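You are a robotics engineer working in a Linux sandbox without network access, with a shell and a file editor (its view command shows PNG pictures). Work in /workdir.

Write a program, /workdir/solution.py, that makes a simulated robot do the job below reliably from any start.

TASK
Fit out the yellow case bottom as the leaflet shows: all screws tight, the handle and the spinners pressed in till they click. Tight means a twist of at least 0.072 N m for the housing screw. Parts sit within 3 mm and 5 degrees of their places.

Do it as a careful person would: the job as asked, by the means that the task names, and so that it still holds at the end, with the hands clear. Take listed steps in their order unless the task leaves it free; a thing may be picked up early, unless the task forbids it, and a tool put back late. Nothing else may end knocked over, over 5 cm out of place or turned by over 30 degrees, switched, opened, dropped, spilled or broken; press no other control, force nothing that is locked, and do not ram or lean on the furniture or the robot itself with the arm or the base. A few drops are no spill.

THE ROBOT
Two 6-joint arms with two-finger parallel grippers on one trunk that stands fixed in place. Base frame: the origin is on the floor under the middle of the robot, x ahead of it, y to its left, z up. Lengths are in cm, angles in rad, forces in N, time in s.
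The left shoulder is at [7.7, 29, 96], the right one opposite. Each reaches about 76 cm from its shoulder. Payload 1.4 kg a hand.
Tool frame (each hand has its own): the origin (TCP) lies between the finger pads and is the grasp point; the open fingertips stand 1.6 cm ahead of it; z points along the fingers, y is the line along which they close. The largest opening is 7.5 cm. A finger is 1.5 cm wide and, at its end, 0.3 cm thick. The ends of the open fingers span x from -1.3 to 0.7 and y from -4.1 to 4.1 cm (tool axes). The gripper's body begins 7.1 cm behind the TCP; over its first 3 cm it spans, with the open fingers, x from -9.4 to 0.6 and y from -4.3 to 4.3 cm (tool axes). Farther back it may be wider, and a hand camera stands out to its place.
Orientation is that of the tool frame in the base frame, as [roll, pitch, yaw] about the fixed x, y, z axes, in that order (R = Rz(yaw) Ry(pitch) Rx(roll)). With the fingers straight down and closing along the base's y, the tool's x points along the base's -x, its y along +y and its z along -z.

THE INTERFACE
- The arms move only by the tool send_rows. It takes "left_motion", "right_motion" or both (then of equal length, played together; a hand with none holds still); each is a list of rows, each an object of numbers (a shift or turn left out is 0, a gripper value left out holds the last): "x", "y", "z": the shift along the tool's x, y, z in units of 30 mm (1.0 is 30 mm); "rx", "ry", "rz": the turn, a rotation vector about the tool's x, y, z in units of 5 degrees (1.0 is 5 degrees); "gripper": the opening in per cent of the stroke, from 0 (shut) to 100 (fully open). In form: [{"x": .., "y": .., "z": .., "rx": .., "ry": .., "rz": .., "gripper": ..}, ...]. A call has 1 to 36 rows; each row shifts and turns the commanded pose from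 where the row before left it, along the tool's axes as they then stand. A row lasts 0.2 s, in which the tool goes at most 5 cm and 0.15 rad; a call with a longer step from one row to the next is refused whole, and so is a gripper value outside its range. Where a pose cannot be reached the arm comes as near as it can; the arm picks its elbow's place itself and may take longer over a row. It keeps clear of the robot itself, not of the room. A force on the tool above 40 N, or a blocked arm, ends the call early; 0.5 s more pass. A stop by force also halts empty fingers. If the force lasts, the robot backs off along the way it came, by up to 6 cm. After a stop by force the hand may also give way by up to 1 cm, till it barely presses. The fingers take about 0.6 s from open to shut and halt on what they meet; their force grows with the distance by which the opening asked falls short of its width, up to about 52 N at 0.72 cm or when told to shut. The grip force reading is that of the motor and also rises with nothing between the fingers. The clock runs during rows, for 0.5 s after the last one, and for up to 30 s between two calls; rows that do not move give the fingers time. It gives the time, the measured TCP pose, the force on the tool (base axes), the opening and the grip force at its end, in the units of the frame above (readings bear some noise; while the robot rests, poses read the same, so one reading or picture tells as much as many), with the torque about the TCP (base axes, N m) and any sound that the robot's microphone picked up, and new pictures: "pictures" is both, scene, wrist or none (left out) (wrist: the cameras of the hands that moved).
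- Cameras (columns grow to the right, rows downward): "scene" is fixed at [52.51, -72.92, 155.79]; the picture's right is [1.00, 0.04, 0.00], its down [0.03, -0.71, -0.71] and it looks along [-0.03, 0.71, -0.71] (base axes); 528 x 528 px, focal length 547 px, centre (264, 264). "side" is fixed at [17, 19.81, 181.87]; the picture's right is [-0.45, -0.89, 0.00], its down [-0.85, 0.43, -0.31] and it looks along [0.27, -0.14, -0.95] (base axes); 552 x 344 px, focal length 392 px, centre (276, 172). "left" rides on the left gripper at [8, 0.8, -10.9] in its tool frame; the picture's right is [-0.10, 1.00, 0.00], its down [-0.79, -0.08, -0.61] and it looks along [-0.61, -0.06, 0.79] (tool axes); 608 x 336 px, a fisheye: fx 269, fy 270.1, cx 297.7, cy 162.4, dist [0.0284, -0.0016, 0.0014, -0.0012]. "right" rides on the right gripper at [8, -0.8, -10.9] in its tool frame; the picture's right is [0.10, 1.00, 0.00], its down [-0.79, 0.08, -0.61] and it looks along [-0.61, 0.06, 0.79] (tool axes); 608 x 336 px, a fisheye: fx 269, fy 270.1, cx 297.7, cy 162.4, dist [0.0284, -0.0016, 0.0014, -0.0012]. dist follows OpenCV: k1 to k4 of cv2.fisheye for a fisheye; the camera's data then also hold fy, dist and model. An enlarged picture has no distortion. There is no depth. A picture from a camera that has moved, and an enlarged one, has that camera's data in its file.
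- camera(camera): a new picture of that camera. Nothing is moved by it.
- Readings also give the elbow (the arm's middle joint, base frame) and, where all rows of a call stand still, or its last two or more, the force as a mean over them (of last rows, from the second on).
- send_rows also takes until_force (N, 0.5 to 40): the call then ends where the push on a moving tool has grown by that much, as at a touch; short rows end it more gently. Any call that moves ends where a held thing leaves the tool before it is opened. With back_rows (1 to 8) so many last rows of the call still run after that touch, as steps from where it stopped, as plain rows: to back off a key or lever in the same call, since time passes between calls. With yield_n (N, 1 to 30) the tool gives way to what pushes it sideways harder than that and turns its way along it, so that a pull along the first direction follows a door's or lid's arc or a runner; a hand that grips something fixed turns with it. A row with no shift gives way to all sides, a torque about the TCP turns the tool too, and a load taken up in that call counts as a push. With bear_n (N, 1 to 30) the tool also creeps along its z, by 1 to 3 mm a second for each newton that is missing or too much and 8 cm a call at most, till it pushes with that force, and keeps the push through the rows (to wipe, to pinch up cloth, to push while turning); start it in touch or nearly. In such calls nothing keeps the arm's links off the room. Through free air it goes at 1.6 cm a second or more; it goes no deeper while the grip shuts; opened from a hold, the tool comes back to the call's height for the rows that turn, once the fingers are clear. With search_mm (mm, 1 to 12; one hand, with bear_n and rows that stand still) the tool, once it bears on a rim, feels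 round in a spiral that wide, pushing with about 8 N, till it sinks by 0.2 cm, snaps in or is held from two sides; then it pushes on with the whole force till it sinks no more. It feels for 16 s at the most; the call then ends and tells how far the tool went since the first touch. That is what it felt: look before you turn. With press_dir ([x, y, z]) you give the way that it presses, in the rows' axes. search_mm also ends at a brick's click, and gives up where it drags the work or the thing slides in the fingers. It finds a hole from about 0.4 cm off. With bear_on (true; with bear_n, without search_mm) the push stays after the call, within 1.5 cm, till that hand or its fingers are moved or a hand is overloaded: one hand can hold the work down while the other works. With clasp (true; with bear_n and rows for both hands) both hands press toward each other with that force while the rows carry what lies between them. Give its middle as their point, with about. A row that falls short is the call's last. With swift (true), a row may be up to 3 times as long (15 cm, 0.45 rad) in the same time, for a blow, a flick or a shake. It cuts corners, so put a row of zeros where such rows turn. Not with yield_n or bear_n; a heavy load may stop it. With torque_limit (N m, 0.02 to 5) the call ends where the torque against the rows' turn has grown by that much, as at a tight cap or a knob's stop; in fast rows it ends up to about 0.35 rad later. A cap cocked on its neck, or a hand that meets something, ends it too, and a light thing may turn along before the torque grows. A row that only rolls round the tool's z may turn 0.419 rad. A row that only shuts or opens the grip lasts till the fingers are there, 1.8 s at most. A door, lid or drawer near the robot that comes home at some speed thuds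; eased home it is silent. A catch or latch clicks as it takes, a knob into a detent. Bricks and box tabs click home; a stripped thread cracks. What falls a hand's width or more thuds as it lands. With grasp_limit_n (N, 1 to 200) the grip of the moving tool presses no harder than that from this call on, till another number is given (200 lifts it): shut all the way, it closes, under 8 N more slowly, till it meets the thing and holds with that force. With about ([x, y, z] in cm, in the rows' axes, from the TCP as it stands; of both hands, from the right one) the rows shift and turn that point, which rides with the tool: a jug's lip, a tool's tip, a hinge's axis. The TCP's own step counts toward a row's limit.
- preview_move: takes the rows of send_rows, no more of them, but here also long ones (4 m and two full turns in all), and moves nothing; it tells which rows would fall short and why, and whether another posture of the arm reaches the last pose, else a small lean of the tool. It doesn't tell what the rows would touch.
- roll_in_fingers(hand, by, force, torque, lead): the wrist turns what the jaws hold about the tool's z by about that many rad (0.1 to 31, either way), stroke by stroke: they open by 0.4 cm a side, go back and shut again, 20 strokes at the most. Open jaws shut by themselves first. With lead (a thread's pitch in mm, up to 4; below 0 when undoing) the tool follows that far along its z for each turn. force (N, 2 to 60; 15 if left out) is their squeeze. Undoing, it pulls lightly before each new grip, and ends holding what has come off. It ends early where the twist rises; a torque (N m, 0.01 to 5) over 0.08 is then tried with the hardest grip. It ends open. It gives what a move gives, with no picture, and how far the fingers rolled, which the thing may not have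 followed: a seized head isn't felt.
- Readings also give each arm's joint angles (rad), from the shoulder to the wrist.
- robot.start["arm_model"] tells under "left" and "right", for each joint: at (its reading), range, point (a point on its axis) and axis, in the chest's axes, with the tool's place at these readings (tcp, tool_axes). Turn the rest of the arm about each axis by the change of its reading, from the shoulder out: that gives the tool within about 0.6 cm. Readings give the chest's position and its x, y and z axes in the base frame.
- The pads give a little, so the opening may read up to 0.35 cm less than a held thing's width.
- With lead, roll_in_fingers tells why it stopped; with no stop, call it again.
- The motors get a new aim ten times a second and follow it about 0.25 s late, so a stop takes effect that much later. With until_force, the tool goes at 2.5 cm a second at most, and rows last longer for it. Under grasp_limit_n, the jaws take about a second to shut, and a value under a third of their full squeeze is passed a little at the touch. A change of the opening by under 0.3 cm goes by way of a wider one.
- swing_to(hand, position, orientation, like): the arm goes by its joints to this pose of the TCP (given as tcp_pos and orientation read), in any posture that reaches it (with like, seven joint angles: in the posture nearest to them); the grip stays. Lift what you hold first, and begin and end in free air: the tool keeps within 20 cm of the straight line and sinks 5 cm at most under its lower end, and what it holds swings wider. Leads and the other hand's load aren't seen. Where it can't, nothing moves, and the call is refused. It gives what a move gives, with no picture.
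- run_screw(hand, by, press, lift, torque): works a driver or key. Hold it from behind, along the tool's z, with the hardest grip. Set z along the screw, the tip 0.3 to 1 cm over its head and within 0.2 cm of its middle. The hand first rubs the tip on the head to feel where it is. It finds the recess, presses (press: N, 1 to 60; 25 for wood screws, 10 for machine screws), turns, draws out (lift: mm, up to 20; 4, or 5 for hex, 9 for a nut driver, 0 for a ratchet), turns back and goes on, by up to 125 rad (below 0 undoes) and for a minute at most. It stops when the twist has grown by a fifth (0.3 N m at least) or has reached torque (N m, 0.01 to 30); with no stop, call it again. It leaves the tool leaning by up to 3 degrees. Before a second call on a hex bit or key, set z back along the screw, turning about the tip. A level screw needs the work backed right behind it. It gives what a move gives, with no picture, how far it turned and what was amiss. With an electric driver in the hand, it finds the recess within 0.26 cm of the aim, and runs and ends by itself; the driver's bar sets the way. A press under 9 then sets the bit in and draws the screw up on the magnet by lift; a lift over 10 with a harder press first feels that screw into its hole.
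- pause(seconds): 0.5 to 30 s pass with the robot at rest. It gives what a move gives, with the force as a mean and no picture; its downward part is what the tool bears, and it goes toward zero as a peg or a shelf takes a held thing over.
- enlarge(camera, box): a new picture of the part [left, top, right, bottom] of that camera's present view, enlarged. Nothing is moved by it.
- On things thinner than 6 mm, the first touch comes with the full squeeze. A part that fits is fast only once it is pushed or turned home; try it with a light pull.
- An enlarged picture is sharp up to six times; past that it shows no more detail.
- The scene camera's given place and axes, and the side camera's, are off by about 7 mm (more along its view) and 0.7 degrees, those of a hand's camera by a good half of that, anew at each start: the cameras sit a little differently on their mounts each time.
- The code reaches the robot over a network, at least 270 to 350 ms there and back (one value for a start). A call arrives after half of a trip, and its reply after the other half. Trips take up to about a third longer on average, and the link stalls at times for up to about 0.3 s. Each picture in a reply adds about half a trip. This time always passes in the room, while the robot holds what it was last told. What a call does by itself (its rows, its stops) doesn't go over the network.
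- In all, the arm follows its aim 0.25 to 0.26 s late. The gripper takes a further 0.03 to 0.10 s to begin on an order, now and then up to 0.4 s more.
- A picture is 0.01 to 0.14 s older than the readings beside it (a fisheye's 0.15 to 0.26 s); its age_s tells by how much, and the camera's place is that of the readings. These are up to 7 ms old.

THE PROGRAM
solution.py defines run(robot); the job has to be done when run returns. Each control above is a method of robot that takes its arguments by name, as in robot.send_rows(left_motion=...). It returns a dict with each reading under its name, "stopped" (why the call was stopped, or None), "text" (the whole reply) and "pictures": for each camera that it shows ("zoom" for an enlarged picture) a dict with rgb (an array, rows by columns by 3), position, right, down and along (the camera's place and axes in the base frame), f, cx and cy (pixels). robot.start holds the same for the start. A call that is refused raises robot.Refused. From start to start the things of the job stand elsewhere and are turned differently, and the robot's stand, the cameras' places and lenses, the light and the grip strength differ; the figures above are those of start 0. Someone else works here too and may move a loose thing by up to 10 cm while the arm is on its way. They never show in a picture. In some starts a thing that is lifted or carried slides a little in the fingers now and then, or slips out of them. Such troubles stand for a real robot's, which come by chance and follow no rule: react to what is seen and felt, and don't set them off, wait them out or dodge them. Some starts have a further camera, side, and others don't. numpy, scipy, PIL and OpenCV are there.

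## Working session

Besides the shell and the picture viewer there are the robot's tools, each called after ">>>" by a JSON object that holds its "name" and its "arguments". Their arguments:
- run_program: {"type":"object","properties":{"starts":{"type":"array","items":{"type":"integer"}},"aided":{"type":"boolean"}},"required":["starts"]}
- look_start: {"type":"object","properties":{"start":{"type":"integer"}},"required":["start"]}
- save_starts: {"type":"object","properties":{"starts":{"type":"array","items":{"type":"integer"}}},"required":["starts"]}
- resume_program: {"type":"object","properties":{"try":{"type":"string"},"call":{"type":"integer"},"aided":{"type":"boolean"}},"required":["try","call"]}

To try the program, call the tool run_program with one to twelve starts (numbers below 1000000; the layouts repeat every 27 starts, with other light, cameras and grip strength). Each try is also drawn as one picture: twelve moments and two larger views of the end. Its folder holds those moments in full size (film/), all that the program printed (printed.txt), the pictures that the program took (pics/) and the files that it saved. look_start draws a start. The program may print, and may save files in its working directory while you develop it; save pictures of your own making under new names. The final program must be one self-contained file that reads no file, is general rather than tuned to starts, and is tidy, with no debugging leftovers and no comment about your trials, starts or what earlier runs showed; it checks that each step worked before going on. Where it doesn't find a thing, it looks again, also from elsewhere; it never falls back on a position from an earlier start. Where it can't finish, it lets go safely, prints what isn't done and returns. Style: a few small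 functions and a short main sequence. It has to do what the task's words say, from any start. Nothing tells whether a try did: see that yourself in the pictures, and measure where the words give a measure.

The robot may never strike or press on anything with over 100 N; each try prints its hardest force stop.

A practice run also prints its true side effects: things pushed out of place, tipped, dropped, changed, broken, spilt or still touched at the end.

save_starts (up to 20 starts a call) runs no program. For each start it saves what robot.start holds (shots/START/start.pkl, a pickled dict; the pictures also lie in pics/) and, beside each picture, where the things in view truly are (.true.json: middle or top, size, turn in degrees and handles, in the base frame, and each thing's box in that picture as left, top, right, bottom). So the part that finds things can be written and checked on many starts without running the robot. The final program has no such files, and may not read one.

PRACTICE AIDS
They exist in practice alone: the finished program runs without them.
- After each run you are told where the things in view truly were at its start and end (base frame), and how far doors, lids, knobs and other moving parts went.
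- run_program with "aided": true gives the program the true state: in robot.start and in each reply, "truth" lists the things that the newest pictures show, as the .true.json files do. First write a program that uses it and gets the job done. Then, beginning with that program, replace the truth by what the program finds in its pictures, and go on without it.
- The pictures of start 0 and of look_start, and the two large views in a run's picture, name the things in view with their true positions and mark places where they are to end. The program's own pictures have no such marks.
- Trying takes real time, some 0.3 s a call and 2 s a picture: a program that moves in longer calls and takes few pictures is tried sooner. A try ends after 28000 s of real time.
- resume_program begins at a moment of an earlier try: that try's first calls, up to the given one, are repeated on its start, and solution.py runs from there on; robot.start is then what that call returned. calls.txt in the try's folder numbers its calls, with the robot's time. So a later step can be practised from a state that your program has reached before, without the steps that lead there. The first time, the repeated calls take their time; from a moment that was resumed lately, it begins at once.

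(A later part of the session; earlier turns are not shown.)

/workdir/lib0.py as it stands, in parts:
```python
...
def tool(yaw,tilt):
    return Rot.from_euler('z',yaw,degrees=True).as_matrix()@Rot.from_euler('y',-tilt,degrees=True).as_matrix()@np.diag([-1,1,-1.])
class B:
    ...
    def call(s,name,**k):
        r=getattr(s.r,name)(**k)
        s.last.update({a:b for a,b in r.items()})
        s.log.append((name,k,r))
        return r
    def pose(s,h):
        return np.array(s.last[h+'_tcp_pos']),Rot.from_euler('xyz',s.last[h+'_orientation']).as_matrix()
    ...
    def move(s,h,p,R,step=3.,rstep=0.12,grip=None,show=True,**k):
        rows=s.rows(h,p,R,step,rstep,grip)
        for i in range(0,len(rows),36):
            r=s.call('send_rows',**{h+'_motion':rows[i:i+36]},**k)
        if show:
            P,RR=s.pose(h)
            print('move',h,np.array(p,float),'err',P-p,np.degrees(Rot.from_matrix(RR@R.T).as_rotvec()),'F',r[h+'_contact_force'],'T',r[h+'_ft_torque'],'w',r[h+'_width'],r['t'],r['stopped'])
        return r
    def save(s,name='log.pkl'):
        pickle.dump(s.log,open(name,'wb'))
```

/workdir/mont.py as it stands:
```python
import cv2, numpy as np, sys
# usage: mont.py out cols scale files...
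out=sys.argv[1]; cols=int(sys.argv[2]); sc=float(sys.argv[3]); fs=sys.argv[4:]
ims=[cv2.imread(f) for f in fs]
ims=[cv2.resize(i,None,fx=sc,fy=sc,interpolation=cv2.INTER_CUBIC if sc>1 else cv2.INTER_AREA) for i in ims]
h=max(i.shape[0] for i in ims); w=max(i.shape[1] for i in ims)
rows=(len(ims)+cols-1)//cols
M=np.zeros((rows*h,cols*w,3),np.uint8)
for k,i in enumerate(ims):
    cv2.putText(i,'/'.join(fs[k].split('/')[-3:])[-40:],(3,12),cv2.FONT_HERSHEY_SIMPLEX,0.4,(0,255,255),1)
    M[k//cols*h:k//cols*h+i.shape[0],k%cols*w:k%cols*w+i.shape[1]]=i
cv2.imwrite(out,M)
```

```bash
cd /workdir
cat > e3.py <<'EOF'
def run(robot):
    b=B(robot); t0=time.time(); print(time.strftime('%X'))
    T=robot.start['truth']
    def zoom(cam,p,half):
        c=b.call('camera',camera=cam)['pictures'][cam] if cam in('left','right') else robot.start['pictures'][cam]
        v=np.array([c['right'],c['down'],c['along']])@(np.array(p)-c['position'])
        if 'dist' in c:
            th=np.arctan2(np.hypot(v[0],v[1]),v[2]); uv=c['f']*th*(1+.028*th*th)*v[:2]/np.hypot(v[0],v[1])+[c['cx'],c['cy']]
        else: uv=c['f']*v[:2]/v[2]+[c['cx'],c['cy']]
        H,W=c['rgb'].shape[:2]
        u=int(np.clip(uv[0],half,W-half)); v=int(np.clip(uv[1],half,H-half))
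        b.call('enlarge',camera=cam,box=[u-half,v-half,u+half,v+half])
    sp=[t for t in T if t['name']=='twin spinner']; c=np.array(min(sp,key=lambda t:t['centre'][0])['centre'])
    zoom('scene',c,44)
    b.move('right',[36,-32,95],tool(0,10)); b.move('right',[c[0]-8,c[1],88],tool(0,35),pictures='wrist'); zoom('right',c,70)
    b.move('right',[40,-30,82],tool(0,40),pictures='wrist'); zoom('right',c,60); zoom('right',[46.5,-26,75.5],60)
    b.move('right',[40,-40,92],tool(0,10)); b.move('right',[c[0]-2,c[1]-16,90],tool(60,30)); b.move('right',[c[0]-2,c[1]-16,82],tool(65,38),pictures='both'); zoom('right',c,70)
    zoom('scene',b.pose('right')[0]+[0,0,4],60)
    b.move('right',[c[0]-5,c[1]-16,92],tool(60,30))
    b.move('left',[35,30,95],tool(0,10)); b.move('left',[36,30,84],tool(0,35),pictures='wrist'); zoom('left',[42,30,75],100)
    print('time',time.time()-t0,time.strftime('%X'))
    b.save()
EOF
cat lib0.py e3.py > solution.py
```

```text
(no output)
```

>>> {"name": "run_program", "arguments": {"starts": [2,4,14,16], "aided": true}}

```text
start 2: the program ran to its end; ended at 24 s after 21 calls; force stops 0; side effects: none; picture: runs/006_start2/film.png
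truly, at the start (base frame, cm): case bottom middle [56.5, 3.6, 76.6], turned -90.0 degrees; swivel bush middle [46.0, -17.5, 75.2], turned -92.0 degrees; swivel bush middle [45.8, -21.5, 75.2], turned -92.0 degrees; wheel housing middle [50.7, 28.7, 75.1], turned -88.0 degrees; wheel housing middle [51.7, 39.4, 75.1], turned 94.0 degrees; swivel bush middle [45.7, -25.5, 75.2], turned -92.0 degrees; wheel housing middle [64.1, 30.8, 75.1], turned -101.0 degrees; swivel bush middle [45.5, -29.5, 75.2], turned -92.0 degrees; wheel housing middle [75.4, 35.3, 75.1], turned 61.0 degrees; twin spinner middle [55.9, -29.4, 78.3], turned -97.0 degrees; twin spinner middle [54.8, -38.3, 78.3], turned -97.0 degrees; housing screw middle [37.2, -23.1, 75.2], turned -99.0 degrees; twin spinner middle [64.9, -30.6, 78.3], turned -97.0 degrees; housing screw middle [36.6, -27.1, 75.2], turned -99.0 degrees; twin spinner middle [63.7, -39.5, 78.3], turned -97.0 degrees; grab handle middle [39.9, 27.6, 75.6], turned -116.0 degrees
truly, at the end (base frame, cm): case bottom middle [56.5, 3.6, 76.6], turned -90.0 degrees; swivel bush middle [46.0, -17.5, 75.2], turned -92.0 degrees; swivel bush middle [45.8, -21.5, 75.2], turned -92.0 degrees; wheel housing middle [50.7, 28.7, 75.1], turned -88.0 degrees; wheel housing middle [51.7, 39.4, 75.1], turned 94.0 degrees; swivel bush middle [45.7, -25.5, 75.2], turned -92.0 degrees; wheel housing middle [64.1, 30.8, 75.1], turned -101.0 degrees; swivel bush middle [45.5, -29.5, 75.2], turned -92.0 degrees; wheel housing middle [75.4, 35.3, 75.1], turned 61.0 degrees; twin spinner middle [55.9, -29.4, 78.3], turned -97.0 degrees; twin spinner middle [54.8, -38.3, 78.3], turned -97.0 degrees; twin spinner middle [64.9, -30.6, 78.3], turned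 -97.0 degrees; housing screw middle [36.6, -27.1, 75.2], turned -99.0 degrees; twin spinner middle [63.7, -39.5, 78.3], turned -97.0 degrees; grab handle middle [39.9, 27.6, 75.6], turned -116.0 degrees; spinner block middle [60.0, -33.0, 75.1], turned -98.0 degrees
18:34:25
move right [ 36. -32.  95.] err [-0.21 -0.19  0.42] [ 0.26 -0.26  0.14] F [-0.9, -0.5, 0.4] T [0.01, 0.04, 0.03] w 7.5 2.5 None
move right [ 46.8 -38.3  88. ] err [0.22 0.34 0.03] [-0.64 -0.3  -0.13] F [-0.8, 0.9, 0.2] T [-0.03, 0.0, 0.05] w 7.5 4.6 None
move right [ 40. -30.  82.] err [-0.13 -0.2  -0.53] [0.65 1.32 0.44] F [1.9, -0.1, -1.0] T [-0.01, 0.04, 0.01] w 7.5 7.8 None
move right [ 40. -40.  92.] err [-0.31  0.42  0.37] [-0.09 -1.17 -0.34] F [-2.8, 1.3, -1.4] T [0.03, -0.06, -0.01] w 7.5 12.1 None
move right [ 52.8 -54.3  90. ] err [-1.63  1.73  0.61] [-2.15  2.3  -8.14] F [0.7, -0.3, 0.0] T [-0.06, -0.02, 0.02] w 7.5 14.7 None
move right [ 52.8 -54.3  82. ] err [-1.06  1.08  4.45] [-5.28  3.87 -7.43] F [-2.0, 1.6, -1.0] T [-0.04, 0.05, -0.04] w 7.5 16.1 None
move right [ 49.8 -54.3  92. ] err [ 1.4   1.05 -5.77] [ 2.18  0.66 -2.11] F [2.9, -2.5, -0.7] T [-0.01, 0.02, 0.01] w 7.5 19.1 None
move left [35. 30. 95.] err [-0.08  0.1  -0.05] [0.6  0.6  0.31] F [1.8, -0.1, 1.0] T [0.02, 0.03, 0.05] w 7.5 21.3 None
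move left [36. 30. 84.] err [ 0.34 -0.04  0.09] [-0.17 -0.52 -0.03] F [0.8, 0.0, -0.2] T [0.02, 0.05, 0.03] w 7.5 22.9 None
time 42.309520959854126 18:35:07

start 4: the program ran to its end; ended at 24 s after 21 calls; force stops 0; side effects: none; picture: runs/006_start4/film.png
truly, at the start (base frame, cm): case bottom middle [56.1, 3.3, 76.6], turned -93.0 degrees; swivel bush middle [47.8, -18.7, 75.2], turned -91.0 degrees; swivel bush middle [47.7, -22.7, 75.2], turned -91.0 degrees; wheel housing middle [50.0, 30.6, 75.1], turned -120.0 degrees; wheel housing middle [54.3, 41.8, 75.1], turned 105.0 degrees; swivel bush middle [47.6, -26.7, 75.2], turned -91.0 degrees; wheel housing middle [59.8, 26.6, 75.1], turned -93.0 degrees; swivel bush middle [47.5, -30.7, 75.2], turned -91.0 degrees; wheel housing middle [68.6, 37.4, 75.1], turned 113.0 degrees; housing screw middle [40.3, -24.7, 75.2], turned -101.0 degrees; twin spinner middle [53.7, -26.3, 78.3], turned -83.0 degrees; housing screw middle [39.5, -28.6, 75.2], turned -101.0 degrees; twin spinner middle [54.7, -35.3, 78.3], turned -83.0 degrees; housing screw middle [38.8, -32.5, 75.2], turned -101.0 degrees; twin spinner middle [62.6, -25.3, 78.3], turned -83.0 degrees; housing screw middle [38.0, -36.4, 75.2], turned -101.0 degrees
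truly, at the end (base frame, cm): case bottom middle [56.1, 3.3, 76.6], turned -93.0 degrees; swivel bush middle [47.8, -18.7, 75.2], turned -91.0 degrees; swivel bush middle [47.7, -22.7, 75.2], turned -91.0 degrees; wheel housing middle [50.0, 30.6, 75.1], turned -120.0 degrees; wheel housing middle [54.3, 41.8, 75.1], turned 105.0 degrees; swivel bush middle [47.6, -26.7, 75.2], turned -91.0 degrees; wheel housing middle [59.8, 26.6, 75.1], turned -93.0 degrees; swivel bush middle [47.5, -30.7, 75.2], turned -91.0 degrees; wheel housing middle [68.6, 37.4, 75.1], turned 113.0 degrees; housing screw middle [40.3, -24.7, 75.2], turned -101.0 degrees; twin spinner middle [53.7, -26.3, 78.3], turned -83.0 degrees; housing screw middle [39.5, -28.6, 75.2], turned -101.0 degrees; twin spinner middle [54.7, -35.3, 78.3], turned -83.0 degrees; housing screw middle [38.8, -32.5, 75.2], turned -101.0 degrees; twin spinner middle [62.6, -25.3, 78.3], turned -83.0 degrees; housing screw middle [38.0, -36.4, 75.2], turned -101.0 degrees
18:34:28
move right [ 36. -32.  95.] err [0.16 0.2  0.34] [ 0.32 -0.37  0.09] F [-0.4, 0.2, 0.6] T [0.02, 0.0, 0.0] w 7.5 2.4 None
move right [ 45.7 -26.3  88. ] err [ 0.02 -0.17  0.05] [-0.17 -0.01  0.2 ] F [-1.5, -0.8, 0.4] T [0.0, 0.01, 0.03] w 7.5 4.3 None
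move right [ 40. -30.  82.] err [-0.2   0.11 -0.65] [-0.33  0.98 -0.65] F [0.8, 0.7, 0.1] T [0.01, 0.04, -0.01] w 7.5 7.0 None
move right [ 40. -40.  92.] err [-0.36  0.17  0.29] [ 0.49 -1.17  0.3 ] F [-1.4, 0.7, -0.6] T [0.01, -0.05, -0.02] w 7.5 10.9 None
move right [ 51.7 -42.3  90. ] err [ 0.2  -0.23  0.17] [-0.76  0.35  0.03] F [0.6, -0.8, 0.2] T [0.0, 0.01, -0.02] w 7.5 13.7 None
move right [ 51.7 -42.3  82. ] err [ 0.12 -0.01  0.35] [-0.3   0.06 -0.16] F [-0.4, 0.5, 0.2] T [-0.01, 0.03, 0.01] w 7.5 15.1 None
move right [ 48.7 -42.3  92. ] err [-0.34 -0.31 -1.72] [1.5  0.93 0.31] F [-0.5, -0.2, -2.2] T [0.01, -0.05, 0.02] w 7.5 18.5 None
move left [35. 30. 95.] err [0.08 0.04 0.4 ] [-0.48 -0.6   0.  ] F [0.6, 0.1, 0.5] T [-0.06, 0.02, -0.04] w 7.5 20.8 None
move left [36. 30. 84.] err [0.09 0.08 0.03] [ 0.36 -0.01  0.04] F [0.2, 0.2, 1.8] T [-0.02, 0.06, -0.01] w 7.5 22.4 None
time 42.84288144111633 18:35:11

start 14: the program ran to its end; ended at 24 s after 21 calls; force stops 0; side effects: none; picture: runs/006_start14/film.png
truly, at the start (base frame, cm): case bottom middle [54.7, 2.1, 76.6], turned -85.0 degrees; swivel bush middle [44.0, -22.7, 75.2], turned -76.0 degrees; swivel bush middle [45.0, -26.6, 75.2], turned -76.0 degrees; wheel housing middle [55.2, 27.0, 75.1], turned -89.0 degrees; wheel housing middle [53.3, 42.2, 75.1], turned 88.0 degrees; swivel bush middle [46.0, -30.4, 75.2], turned -76.0 degrees; wheel housing middle [64.9, 29.6, 75.1], turned -69.0 degrees; swivel bush middle [47.0, -34.3, 75.2], turned -76.0 degrees; wheel housing middle [68.5, 41.7, 75.1], turned 70.0 degrees; housing screw middle [36.8, -16.4, 75.2], turned -90.0 degrees; twin spinner middle [53.5, -30.5, 78.3], turned -75.0 degrees; housing screw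 middle [36.9, -20.4, 75.2], turned -90.0 degrees; twin spinner middle [55.9, -39.2, 78.3], turned -75.0 degrees; twin spinner middle [62.1, -28.1, 78.3], turned -75.0 degrees; housing screw middle [36.9, -28.4, 75.2], turned -90.0 degrees; twin spinner middle [64.5, -36.8, 78.3], turned -75.0 degrees
truly, at the end (base frame, cm): case bottom middle [54.7, 2.1, 76.6], turned -85.0 degrees; swivel bush middle [44.0, -22.7, 75.2], turned -76.0 degrees; swivel bush middle [45.0, -26.6, 75.2], turned -76.0 degrees; wheel housing middle [55.2, 27.0, 75.1], turned -89.0 degrees; wheel housing middle [53.3, 42.2, 75.1], turned 88.0 degrees; swivel bush middle [46.0, -30.4, 75.2], turned -76.0 degrees; wheel housing middle [64.9, 29.6, 75.1], turned -69.0 degrees; swivel bush middle [47.0, -34.3, 75.2], turned -76.0 degrees; wheel housing middle [68.5, 41.7, 75.1], turned 70.0 degrees; twin spinner middle [53.5, -30.5, 78.3], turned -75.0 degrees; twin spinner middle [55.9, -39.2, 78.3], turned -75.0 degrees; housing screw middle [36.9, -24.4, 75.2], turned -90.0 degrees; twin spinner middle [62.1, -28.1, 78.3], turned -75.0 degrees; housing screw middle [36.9, -28.4, 75.2], turned -90.0 degrees; twin spinner middle [64.5, -36.8, 78.3], turned -75.0 degrees; grab handle middle [41.1, 29.9, 75.6], turned -85.0 degrees
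18:34:26
move right [ 36. -32.  95.] err [ 0.18 -0.22  0.41] [ 0.09 -0.49 -0.19] F [-0.1, -1.0, 1.2] T [-0.05, 0.04, 0.04] w 7.48 2.4 None
move right [ 45.5 -30.5  88. ] err [-0.16  0.16  0.12] [-0.03 -0.12  0.19] F [0.4, -0.6, 2.3] T [0.0, 0.04, -0.02] w 7.48 4.2 None
move right [ 40. -30.  82.] err [-0.02 -0.15 -0.58] [-0.03  0.98  0.07] F [2.1, 0.1, -0.2] T [0.05, 0.04, 0.0] w 7.48 6.9 None
move right [ 40. -40.  92.] err [-0.29  0.5   0.14] [ 0.37 -0.72 -0.2 ] F [-1.8, 0.5, -0.7] T [-0.01, -0.02, -0.02] w 7.48 10.8 None
move right [ 51.5 -46.5  90. ] err [ 0.02 -0.16  0.2 ] [-1.01  0.26  0.15] F [-3.4, 2.9, 0.3] T [-0.03, -0.03, -0.06] w 7.48 13.7 None
move right [ 51.5 -46.5  82. ] err [ 0.21 -0.11  0.5 ] [-0.41 -0.44 -0.15] F [0.2, 0.3, 0.1] T [-0.01, 0.05, -0.01] w 7.48 15.1 None
move right [ 48.5 -46.5  92. ] err [-0.31 -0.04 -1.75] [2.15 1.23 0.15] F [-0.5, -0.1, -1.8] T [-0.01, -0.04, 0.02] w 7.48 18.6 None
move left [35. 30. 95.] err [ 0.   -0.01 -0.11] [0.31 0.6  0.26] F [2.7, 0.0, 0.7] T [-0.01, 0.04, 0.01] w 7.52 20.6 None
move left [36. 30. 84.] err [ 0.42 -0.1   0.33] [-0.4  -0.64 -0.19] F [0.2, 0.6, 1.2] T [0.01, 0.02, 0.01] w 7.52 22.3 None
time 44.87120318412781 18:35:10

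start 16: the program ran to its end; ended at 23 s after 21 calls; force stops 0; side effects: none; picture: runs/006_start16/film.png
truly, at the start (base frame, cm): case bottom middle [54.4, 2.6, 76.6], turned -90.0 degrees; swivel bush middle [46.5, -24.1, 75.2], turned -96.0 degrees; swivel bush middle [46.1, -28.1, 75.2], turned -96.0 degrees; wheel housing middle [51.7, 25.5, 75.1], turned -84.0 degrees; wheel housing middle [49.4, 37.4, 75.1], turned 80.0 degrees; swivel bush middle [45.7, -32.1, 75.2], turned -96.0 degrees; wheel housing middle [60.4, 30.1, 75.1], turned -110.0 degrees; swivel bush middle [45.3, -36.0, 75.2], turned -96.0 degrees; wheel housing middle [69.1, 41.2, 75.1], turned 54.0 degrees; twin spinner middle [55.9, -27.1, 78.3], turned -97.0 degrees; twin spinner middle [54.7, -36.0, 78.3], turned -97.0 degrees; twin spinner middle [64.8, -28.3, 78.3], turned -97.0 degrees; twin spinner middle [63.6, -37.2, 78.3], turned -97.0 degrees; grab handle middle [42.8, 36.2, 75.6], turned -91.0 degrees; cross screwdriver middle [37.0, 2.3, 75.5], turned -98.0 degrees; bush rack middle [45.9, -30.1, 74.6], turned -96.0 degrees
truly, at the end (base frame, cm): case bottom middle [54.4, 2.6, 76.6], turned -90.0 degrees; swivel bush middle [46.5, -24.1, 75.2], turned -96.0 degrees; swivel bush middle [46.1, -28.1, 75.2], turned -96.0 degrees; wheel housing middle [51.7, 25.5, 75.1], turned -84.0 degrees; wheel housing middle [49.4, 37.4, 75.1], turned 80.0 degrees; swivel bush middle [45.7, -32.1, 75.2], turned -96.0 degrees; wheel housing middle [60.4, 30.1, 75.1], turned -110.0 degrees; swivel bush middle [45.3, -36.0, 75.2], turned -96.0 degrees; wheel housing middle [69.1, 41.2, 75.1], turned 54.0 degrees; housing screw middle [38.1, -14.0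, 75.2], turned -82.0 degrees; twin spinner middle [55.9, -27.1, 78.3], turned -97.0 degrees; housing screw middle [38.7, -18.0, 75.2], turned -82.0 degrees; twin spinner middle [54.7, -36.0, 78.3], turned -97.0 degrees; twin spinner middle [64.8, -28.3, 78.3], turned -97.0 degrees; housing screw middle [39.8, -25.9, 75.2], turned -82.0 degrees; twin spinner middle [63.6, -37.2, 78.3], turned -97.0 degrees
18:34:25
move right [ 36. -32.  95.] err [-0.15 -0.04  0.19] [ 0.26 -0.2   0.08] F [-1.0, 0.0, 0.2] T [0.0, 0.01, 0.0] w 7.49 2.4 None
move right [ 46.7 -36.   88. ] err [0.23 0.12 0.48] [-0.31 -0.18 -0.01] F [0.4, 0.7, 0.4] T [-0.02, 0.01, -0.02] w 7.49 4.2 None
move right [ 40. -30.  82.] err [-0.07 -0.34 -0.88] [-0.03  0.98  0.24] F [2.1, -1.4, -1.0] T [0.01, 0.06, 0.02] w 7.49 6.9 None
move right [ 40. -40.  92.] err [-0.04  0.61  0.46] [ 0.2  -1.29 -0.28] F [-1.1, 1.5, -0.1] T [0.01, -0.03, -0.03] w 7.49 10.8 None
move right [ 52.7 -52.   90. ] err [-0.12  0.18  0.26] [-2.74 -1.   -4.34] F [-3.6, 2.3, 0.0] T [-0.06, -0.07, -0.04] w 7.49 13.9 None
move right [ 52.7 -52.   82. ] err [ 0.38 -0.35 -0.32] [-1.68 -1.77  0.13] F [-2.9, 3.3, -0.9] T [-0.12, -0.17, 0.01] w 7.49 15.3 None
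move right [ 49.7 -52.   92. ] err [ 1.89  0.36 -8.7 ] [ 6.32 -2.34  4.02] F [2.9, -1.6, -1.8] T [-0.06, -0.13, 0.03] w 7.49 18.2 None
move left [35. 30. 95.] err [ 0.01 -0.02  0.05] [0.32 0.49 0.15] F [2.7, 0.4, 0.9] T [0.01, 0.0, 0.01] w 7.49 20.3 None
move left [36. 30. 84.] err [ 0.33 -0.09  0.22] [-0.26 -0.64  0.08] F [0.2, -0.3, 0.9] T [0.04, 0.03, 0.0] w 7.49 21.9 None
time 43.795698404312134 18:35:08
```

```bash
cd /workdir; grep -h -E '^time|^[0-9][0-9]:' runs/00[6-9]*/printed.txt; ls runs/006*/pics/*.png
```

```text
18:34:26
time 44.87120318412781 18:35:10
18:34:25
time 43.795698404312134 18:35:08
18:34:25
time 42.309520959854126 18:35:07
18:34:28
time 42.84288144111633 18:35:11
runs/006_start14/pics/000_left.png
runs/006_start14/pics/000_right.png
runs/006_start14/pics/000_scene.png
runs/006_start14/pics/000_side.png
runs/006_start14/pics/001_zoom.png
runs/006_start14/pics/003_right.png
runs/006_start14/pics/004_right.png
runs/006_start14/pics/005_zoom.png
runs/006_start14/pics/007_right.png
runs/006_start14/pics/008_right.png
runs/006_start14/pics/009_zoom.png
runs/006_start14/pics/010_right.png
runs/006_start14/pics/011_zoom.png
runs/006_start14/pics/015_right.png
runs/006_start14/pics/015_scene.png
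runs/006_start14/pics/016_right.png
runs/006_start14/pics/017_zoom.png
runs/006_start14/pics/018_zoom.png
runs/006_start14/pics/022_left.png
runs/006_start14/pics/023_left.png
runs/006_start14/pics/024_zoom.png
runs/006_start16/pics/000_left.png
runs/006_start16/pics/000_right.png
runs/006_start16/pics/000_scene.png
runs/006_start16/pics/000_side.png
runs/006_start16/pics/001_zoom.png
runs/006_start16/pics/003_right.png
runs/006_start16/pics/004_right.png
runs/006_start16/pics/005_zoom.png
runs/006_start16/pics/007_right.png
runs/006_start16/pics/008_right.png
runs/006_start16/pics/009_zoom.png
runs/006_start16/pics/010_right.png
runs/006_start16/pics/011_zoom.png
runs/006_start16/pics/015_right.png
runs/006_start16/pics/015_scene.png
runs/006_start16/pics/016_right.png
runs/006_start16/pics/017_zoom.png
runs/006_start16/pics/018_zoom.png
runs/006_start16/pics/021_left.png
runs/006_start16/pics/023_left.png
runs/006_start16/pics/024_zoom.png
runs/006_start2/pics/000_left.png
runs/006_start2/pics/000_right.png
runs/006_start2/pics/000_scene.png
runs/006_start2/pics/000_side.png
runs/006_start2/pics/001_zoom.png
runs/006_start2/pics/003_right.png
runs/006_start2/pics/004_right.png
runs/006_start2/pics/006_zoom.png
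runs/006_start2/pics/007_right.png
runs/006_start2/pics/008_right.png
runs/006_start2/pics/009_zoom.png
runs/006_start2/pics/010_right.png
runs/006_start2/pics/011_zoom.png
runs/006_start2/pics/015_right.png
runs/006_start2/pics/015_scene.png
runs/006_start2/pics/016_right.png
runs/006_start2/pics/017_zoom.png
runs/006_start2/pics/018_zoom.png
runs/006_start2/pics/022_left.png
runs/006_start2/pics/023_left.png
runs/006_start2/pics/024_zoom.png
runs/006_start4/pics/000_left.png
runs/006_start4/pics/000_right.png
runs/006_start4/pics/000_scene.png
runs/006_start4/pics/000_side.png
runs/006_start4/pics/001_zoom.png
runs/006_start4/pics/003_right.png
runs/006_start4/pics/004_right.png
runs/006_start4/pics/005_zoom.png
runs/006_start4/pics/007_right.png
runs/006_start4/pics/008_right.png
runs/006_start4/pics/009_zoom.png
runs/006_start4/pics/010_right.png
runs/006_start4/pics/011_zoom.png
runs/006_start4/pics/015_right.png
runs/006_start4/pics/015_scene.png
runs/006_start4/pics/016_right.png
runs/006_start4/pics/017_zoom.png
runs/006_start4/pics/018_zoom.png
runs/006_start4/pics/022_left.png
runs/006_start4/pics/023_left.png
runs/006_start4/pics/024_zoom.png
```

```bash
cd /workdir; P=runs/006_start; python3 mont.py /tmp/a.png 3 0.95 ${P}4/pics/{001,005,009,017,011,018,024}_zoom.png ${P}14/pics/{009,017}_zoom.png; grep -h -A0 -o '"name": "\(grab handle\|screw rack\|bush rack\|cross screwdriver\|spinner block\)"[^}]*' shots/*/pics/*.true.json | sort -u -t'"' -k4,4 | cut -c1-200; python3 -c "
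import pickle
for n,k,r in pickle.load(open('runs/006_start2/log.pkl','rb')):
    for t in r.get('truth',[]):
        if t['name']=='spinner block': print(t)
" | tail -1
```

```text
--
"name": "bush rack", "centre": [45.9, -30.1, 74.6], "size": [15.6, 3.2, 1.2], "yaw": -96.0, "tilt": 0, "foot_top_z": [74.0, 75.2], "box": [70, 161, 130, 180]
"name": "cross screwdriver", "centre": [38.2, 4.6, 75.5], "size": [20.4, 3.4, 3.1], "yaw": -82.0, "tilt": 0, "foot_top_z": [74.0, 77.1], "handles": [[37.4, 10.2, 75.5]], "box": [220, 103, 346, 132]
"name": "grab handle", "centre": [38.0, 30.4, 75.6], "size": [12.4, 2.4, 3.3], "yaw": -101.0, "tilt": 0, "foot_top_z": [74.0, 77.3], "box": [401, 99, 475, 135]
"name": "screw rack", "centre": [40.1, -29.2, 74.6], "size": [15.6, 3.2, 1.2], "yaw": -82.0, "tilt": 0, "foot_top_z": [74.0, 75.2], "box": [54, 130, 109, 169]
{'name': 'spinner block', 'centre': [60.0, -33.0, 75.1], 'size': [12.4, 12.4, 2.2], 'yaw': -98.0, 'tilt': 0, 'foot_top_z': [74.0, 76.2]}
```

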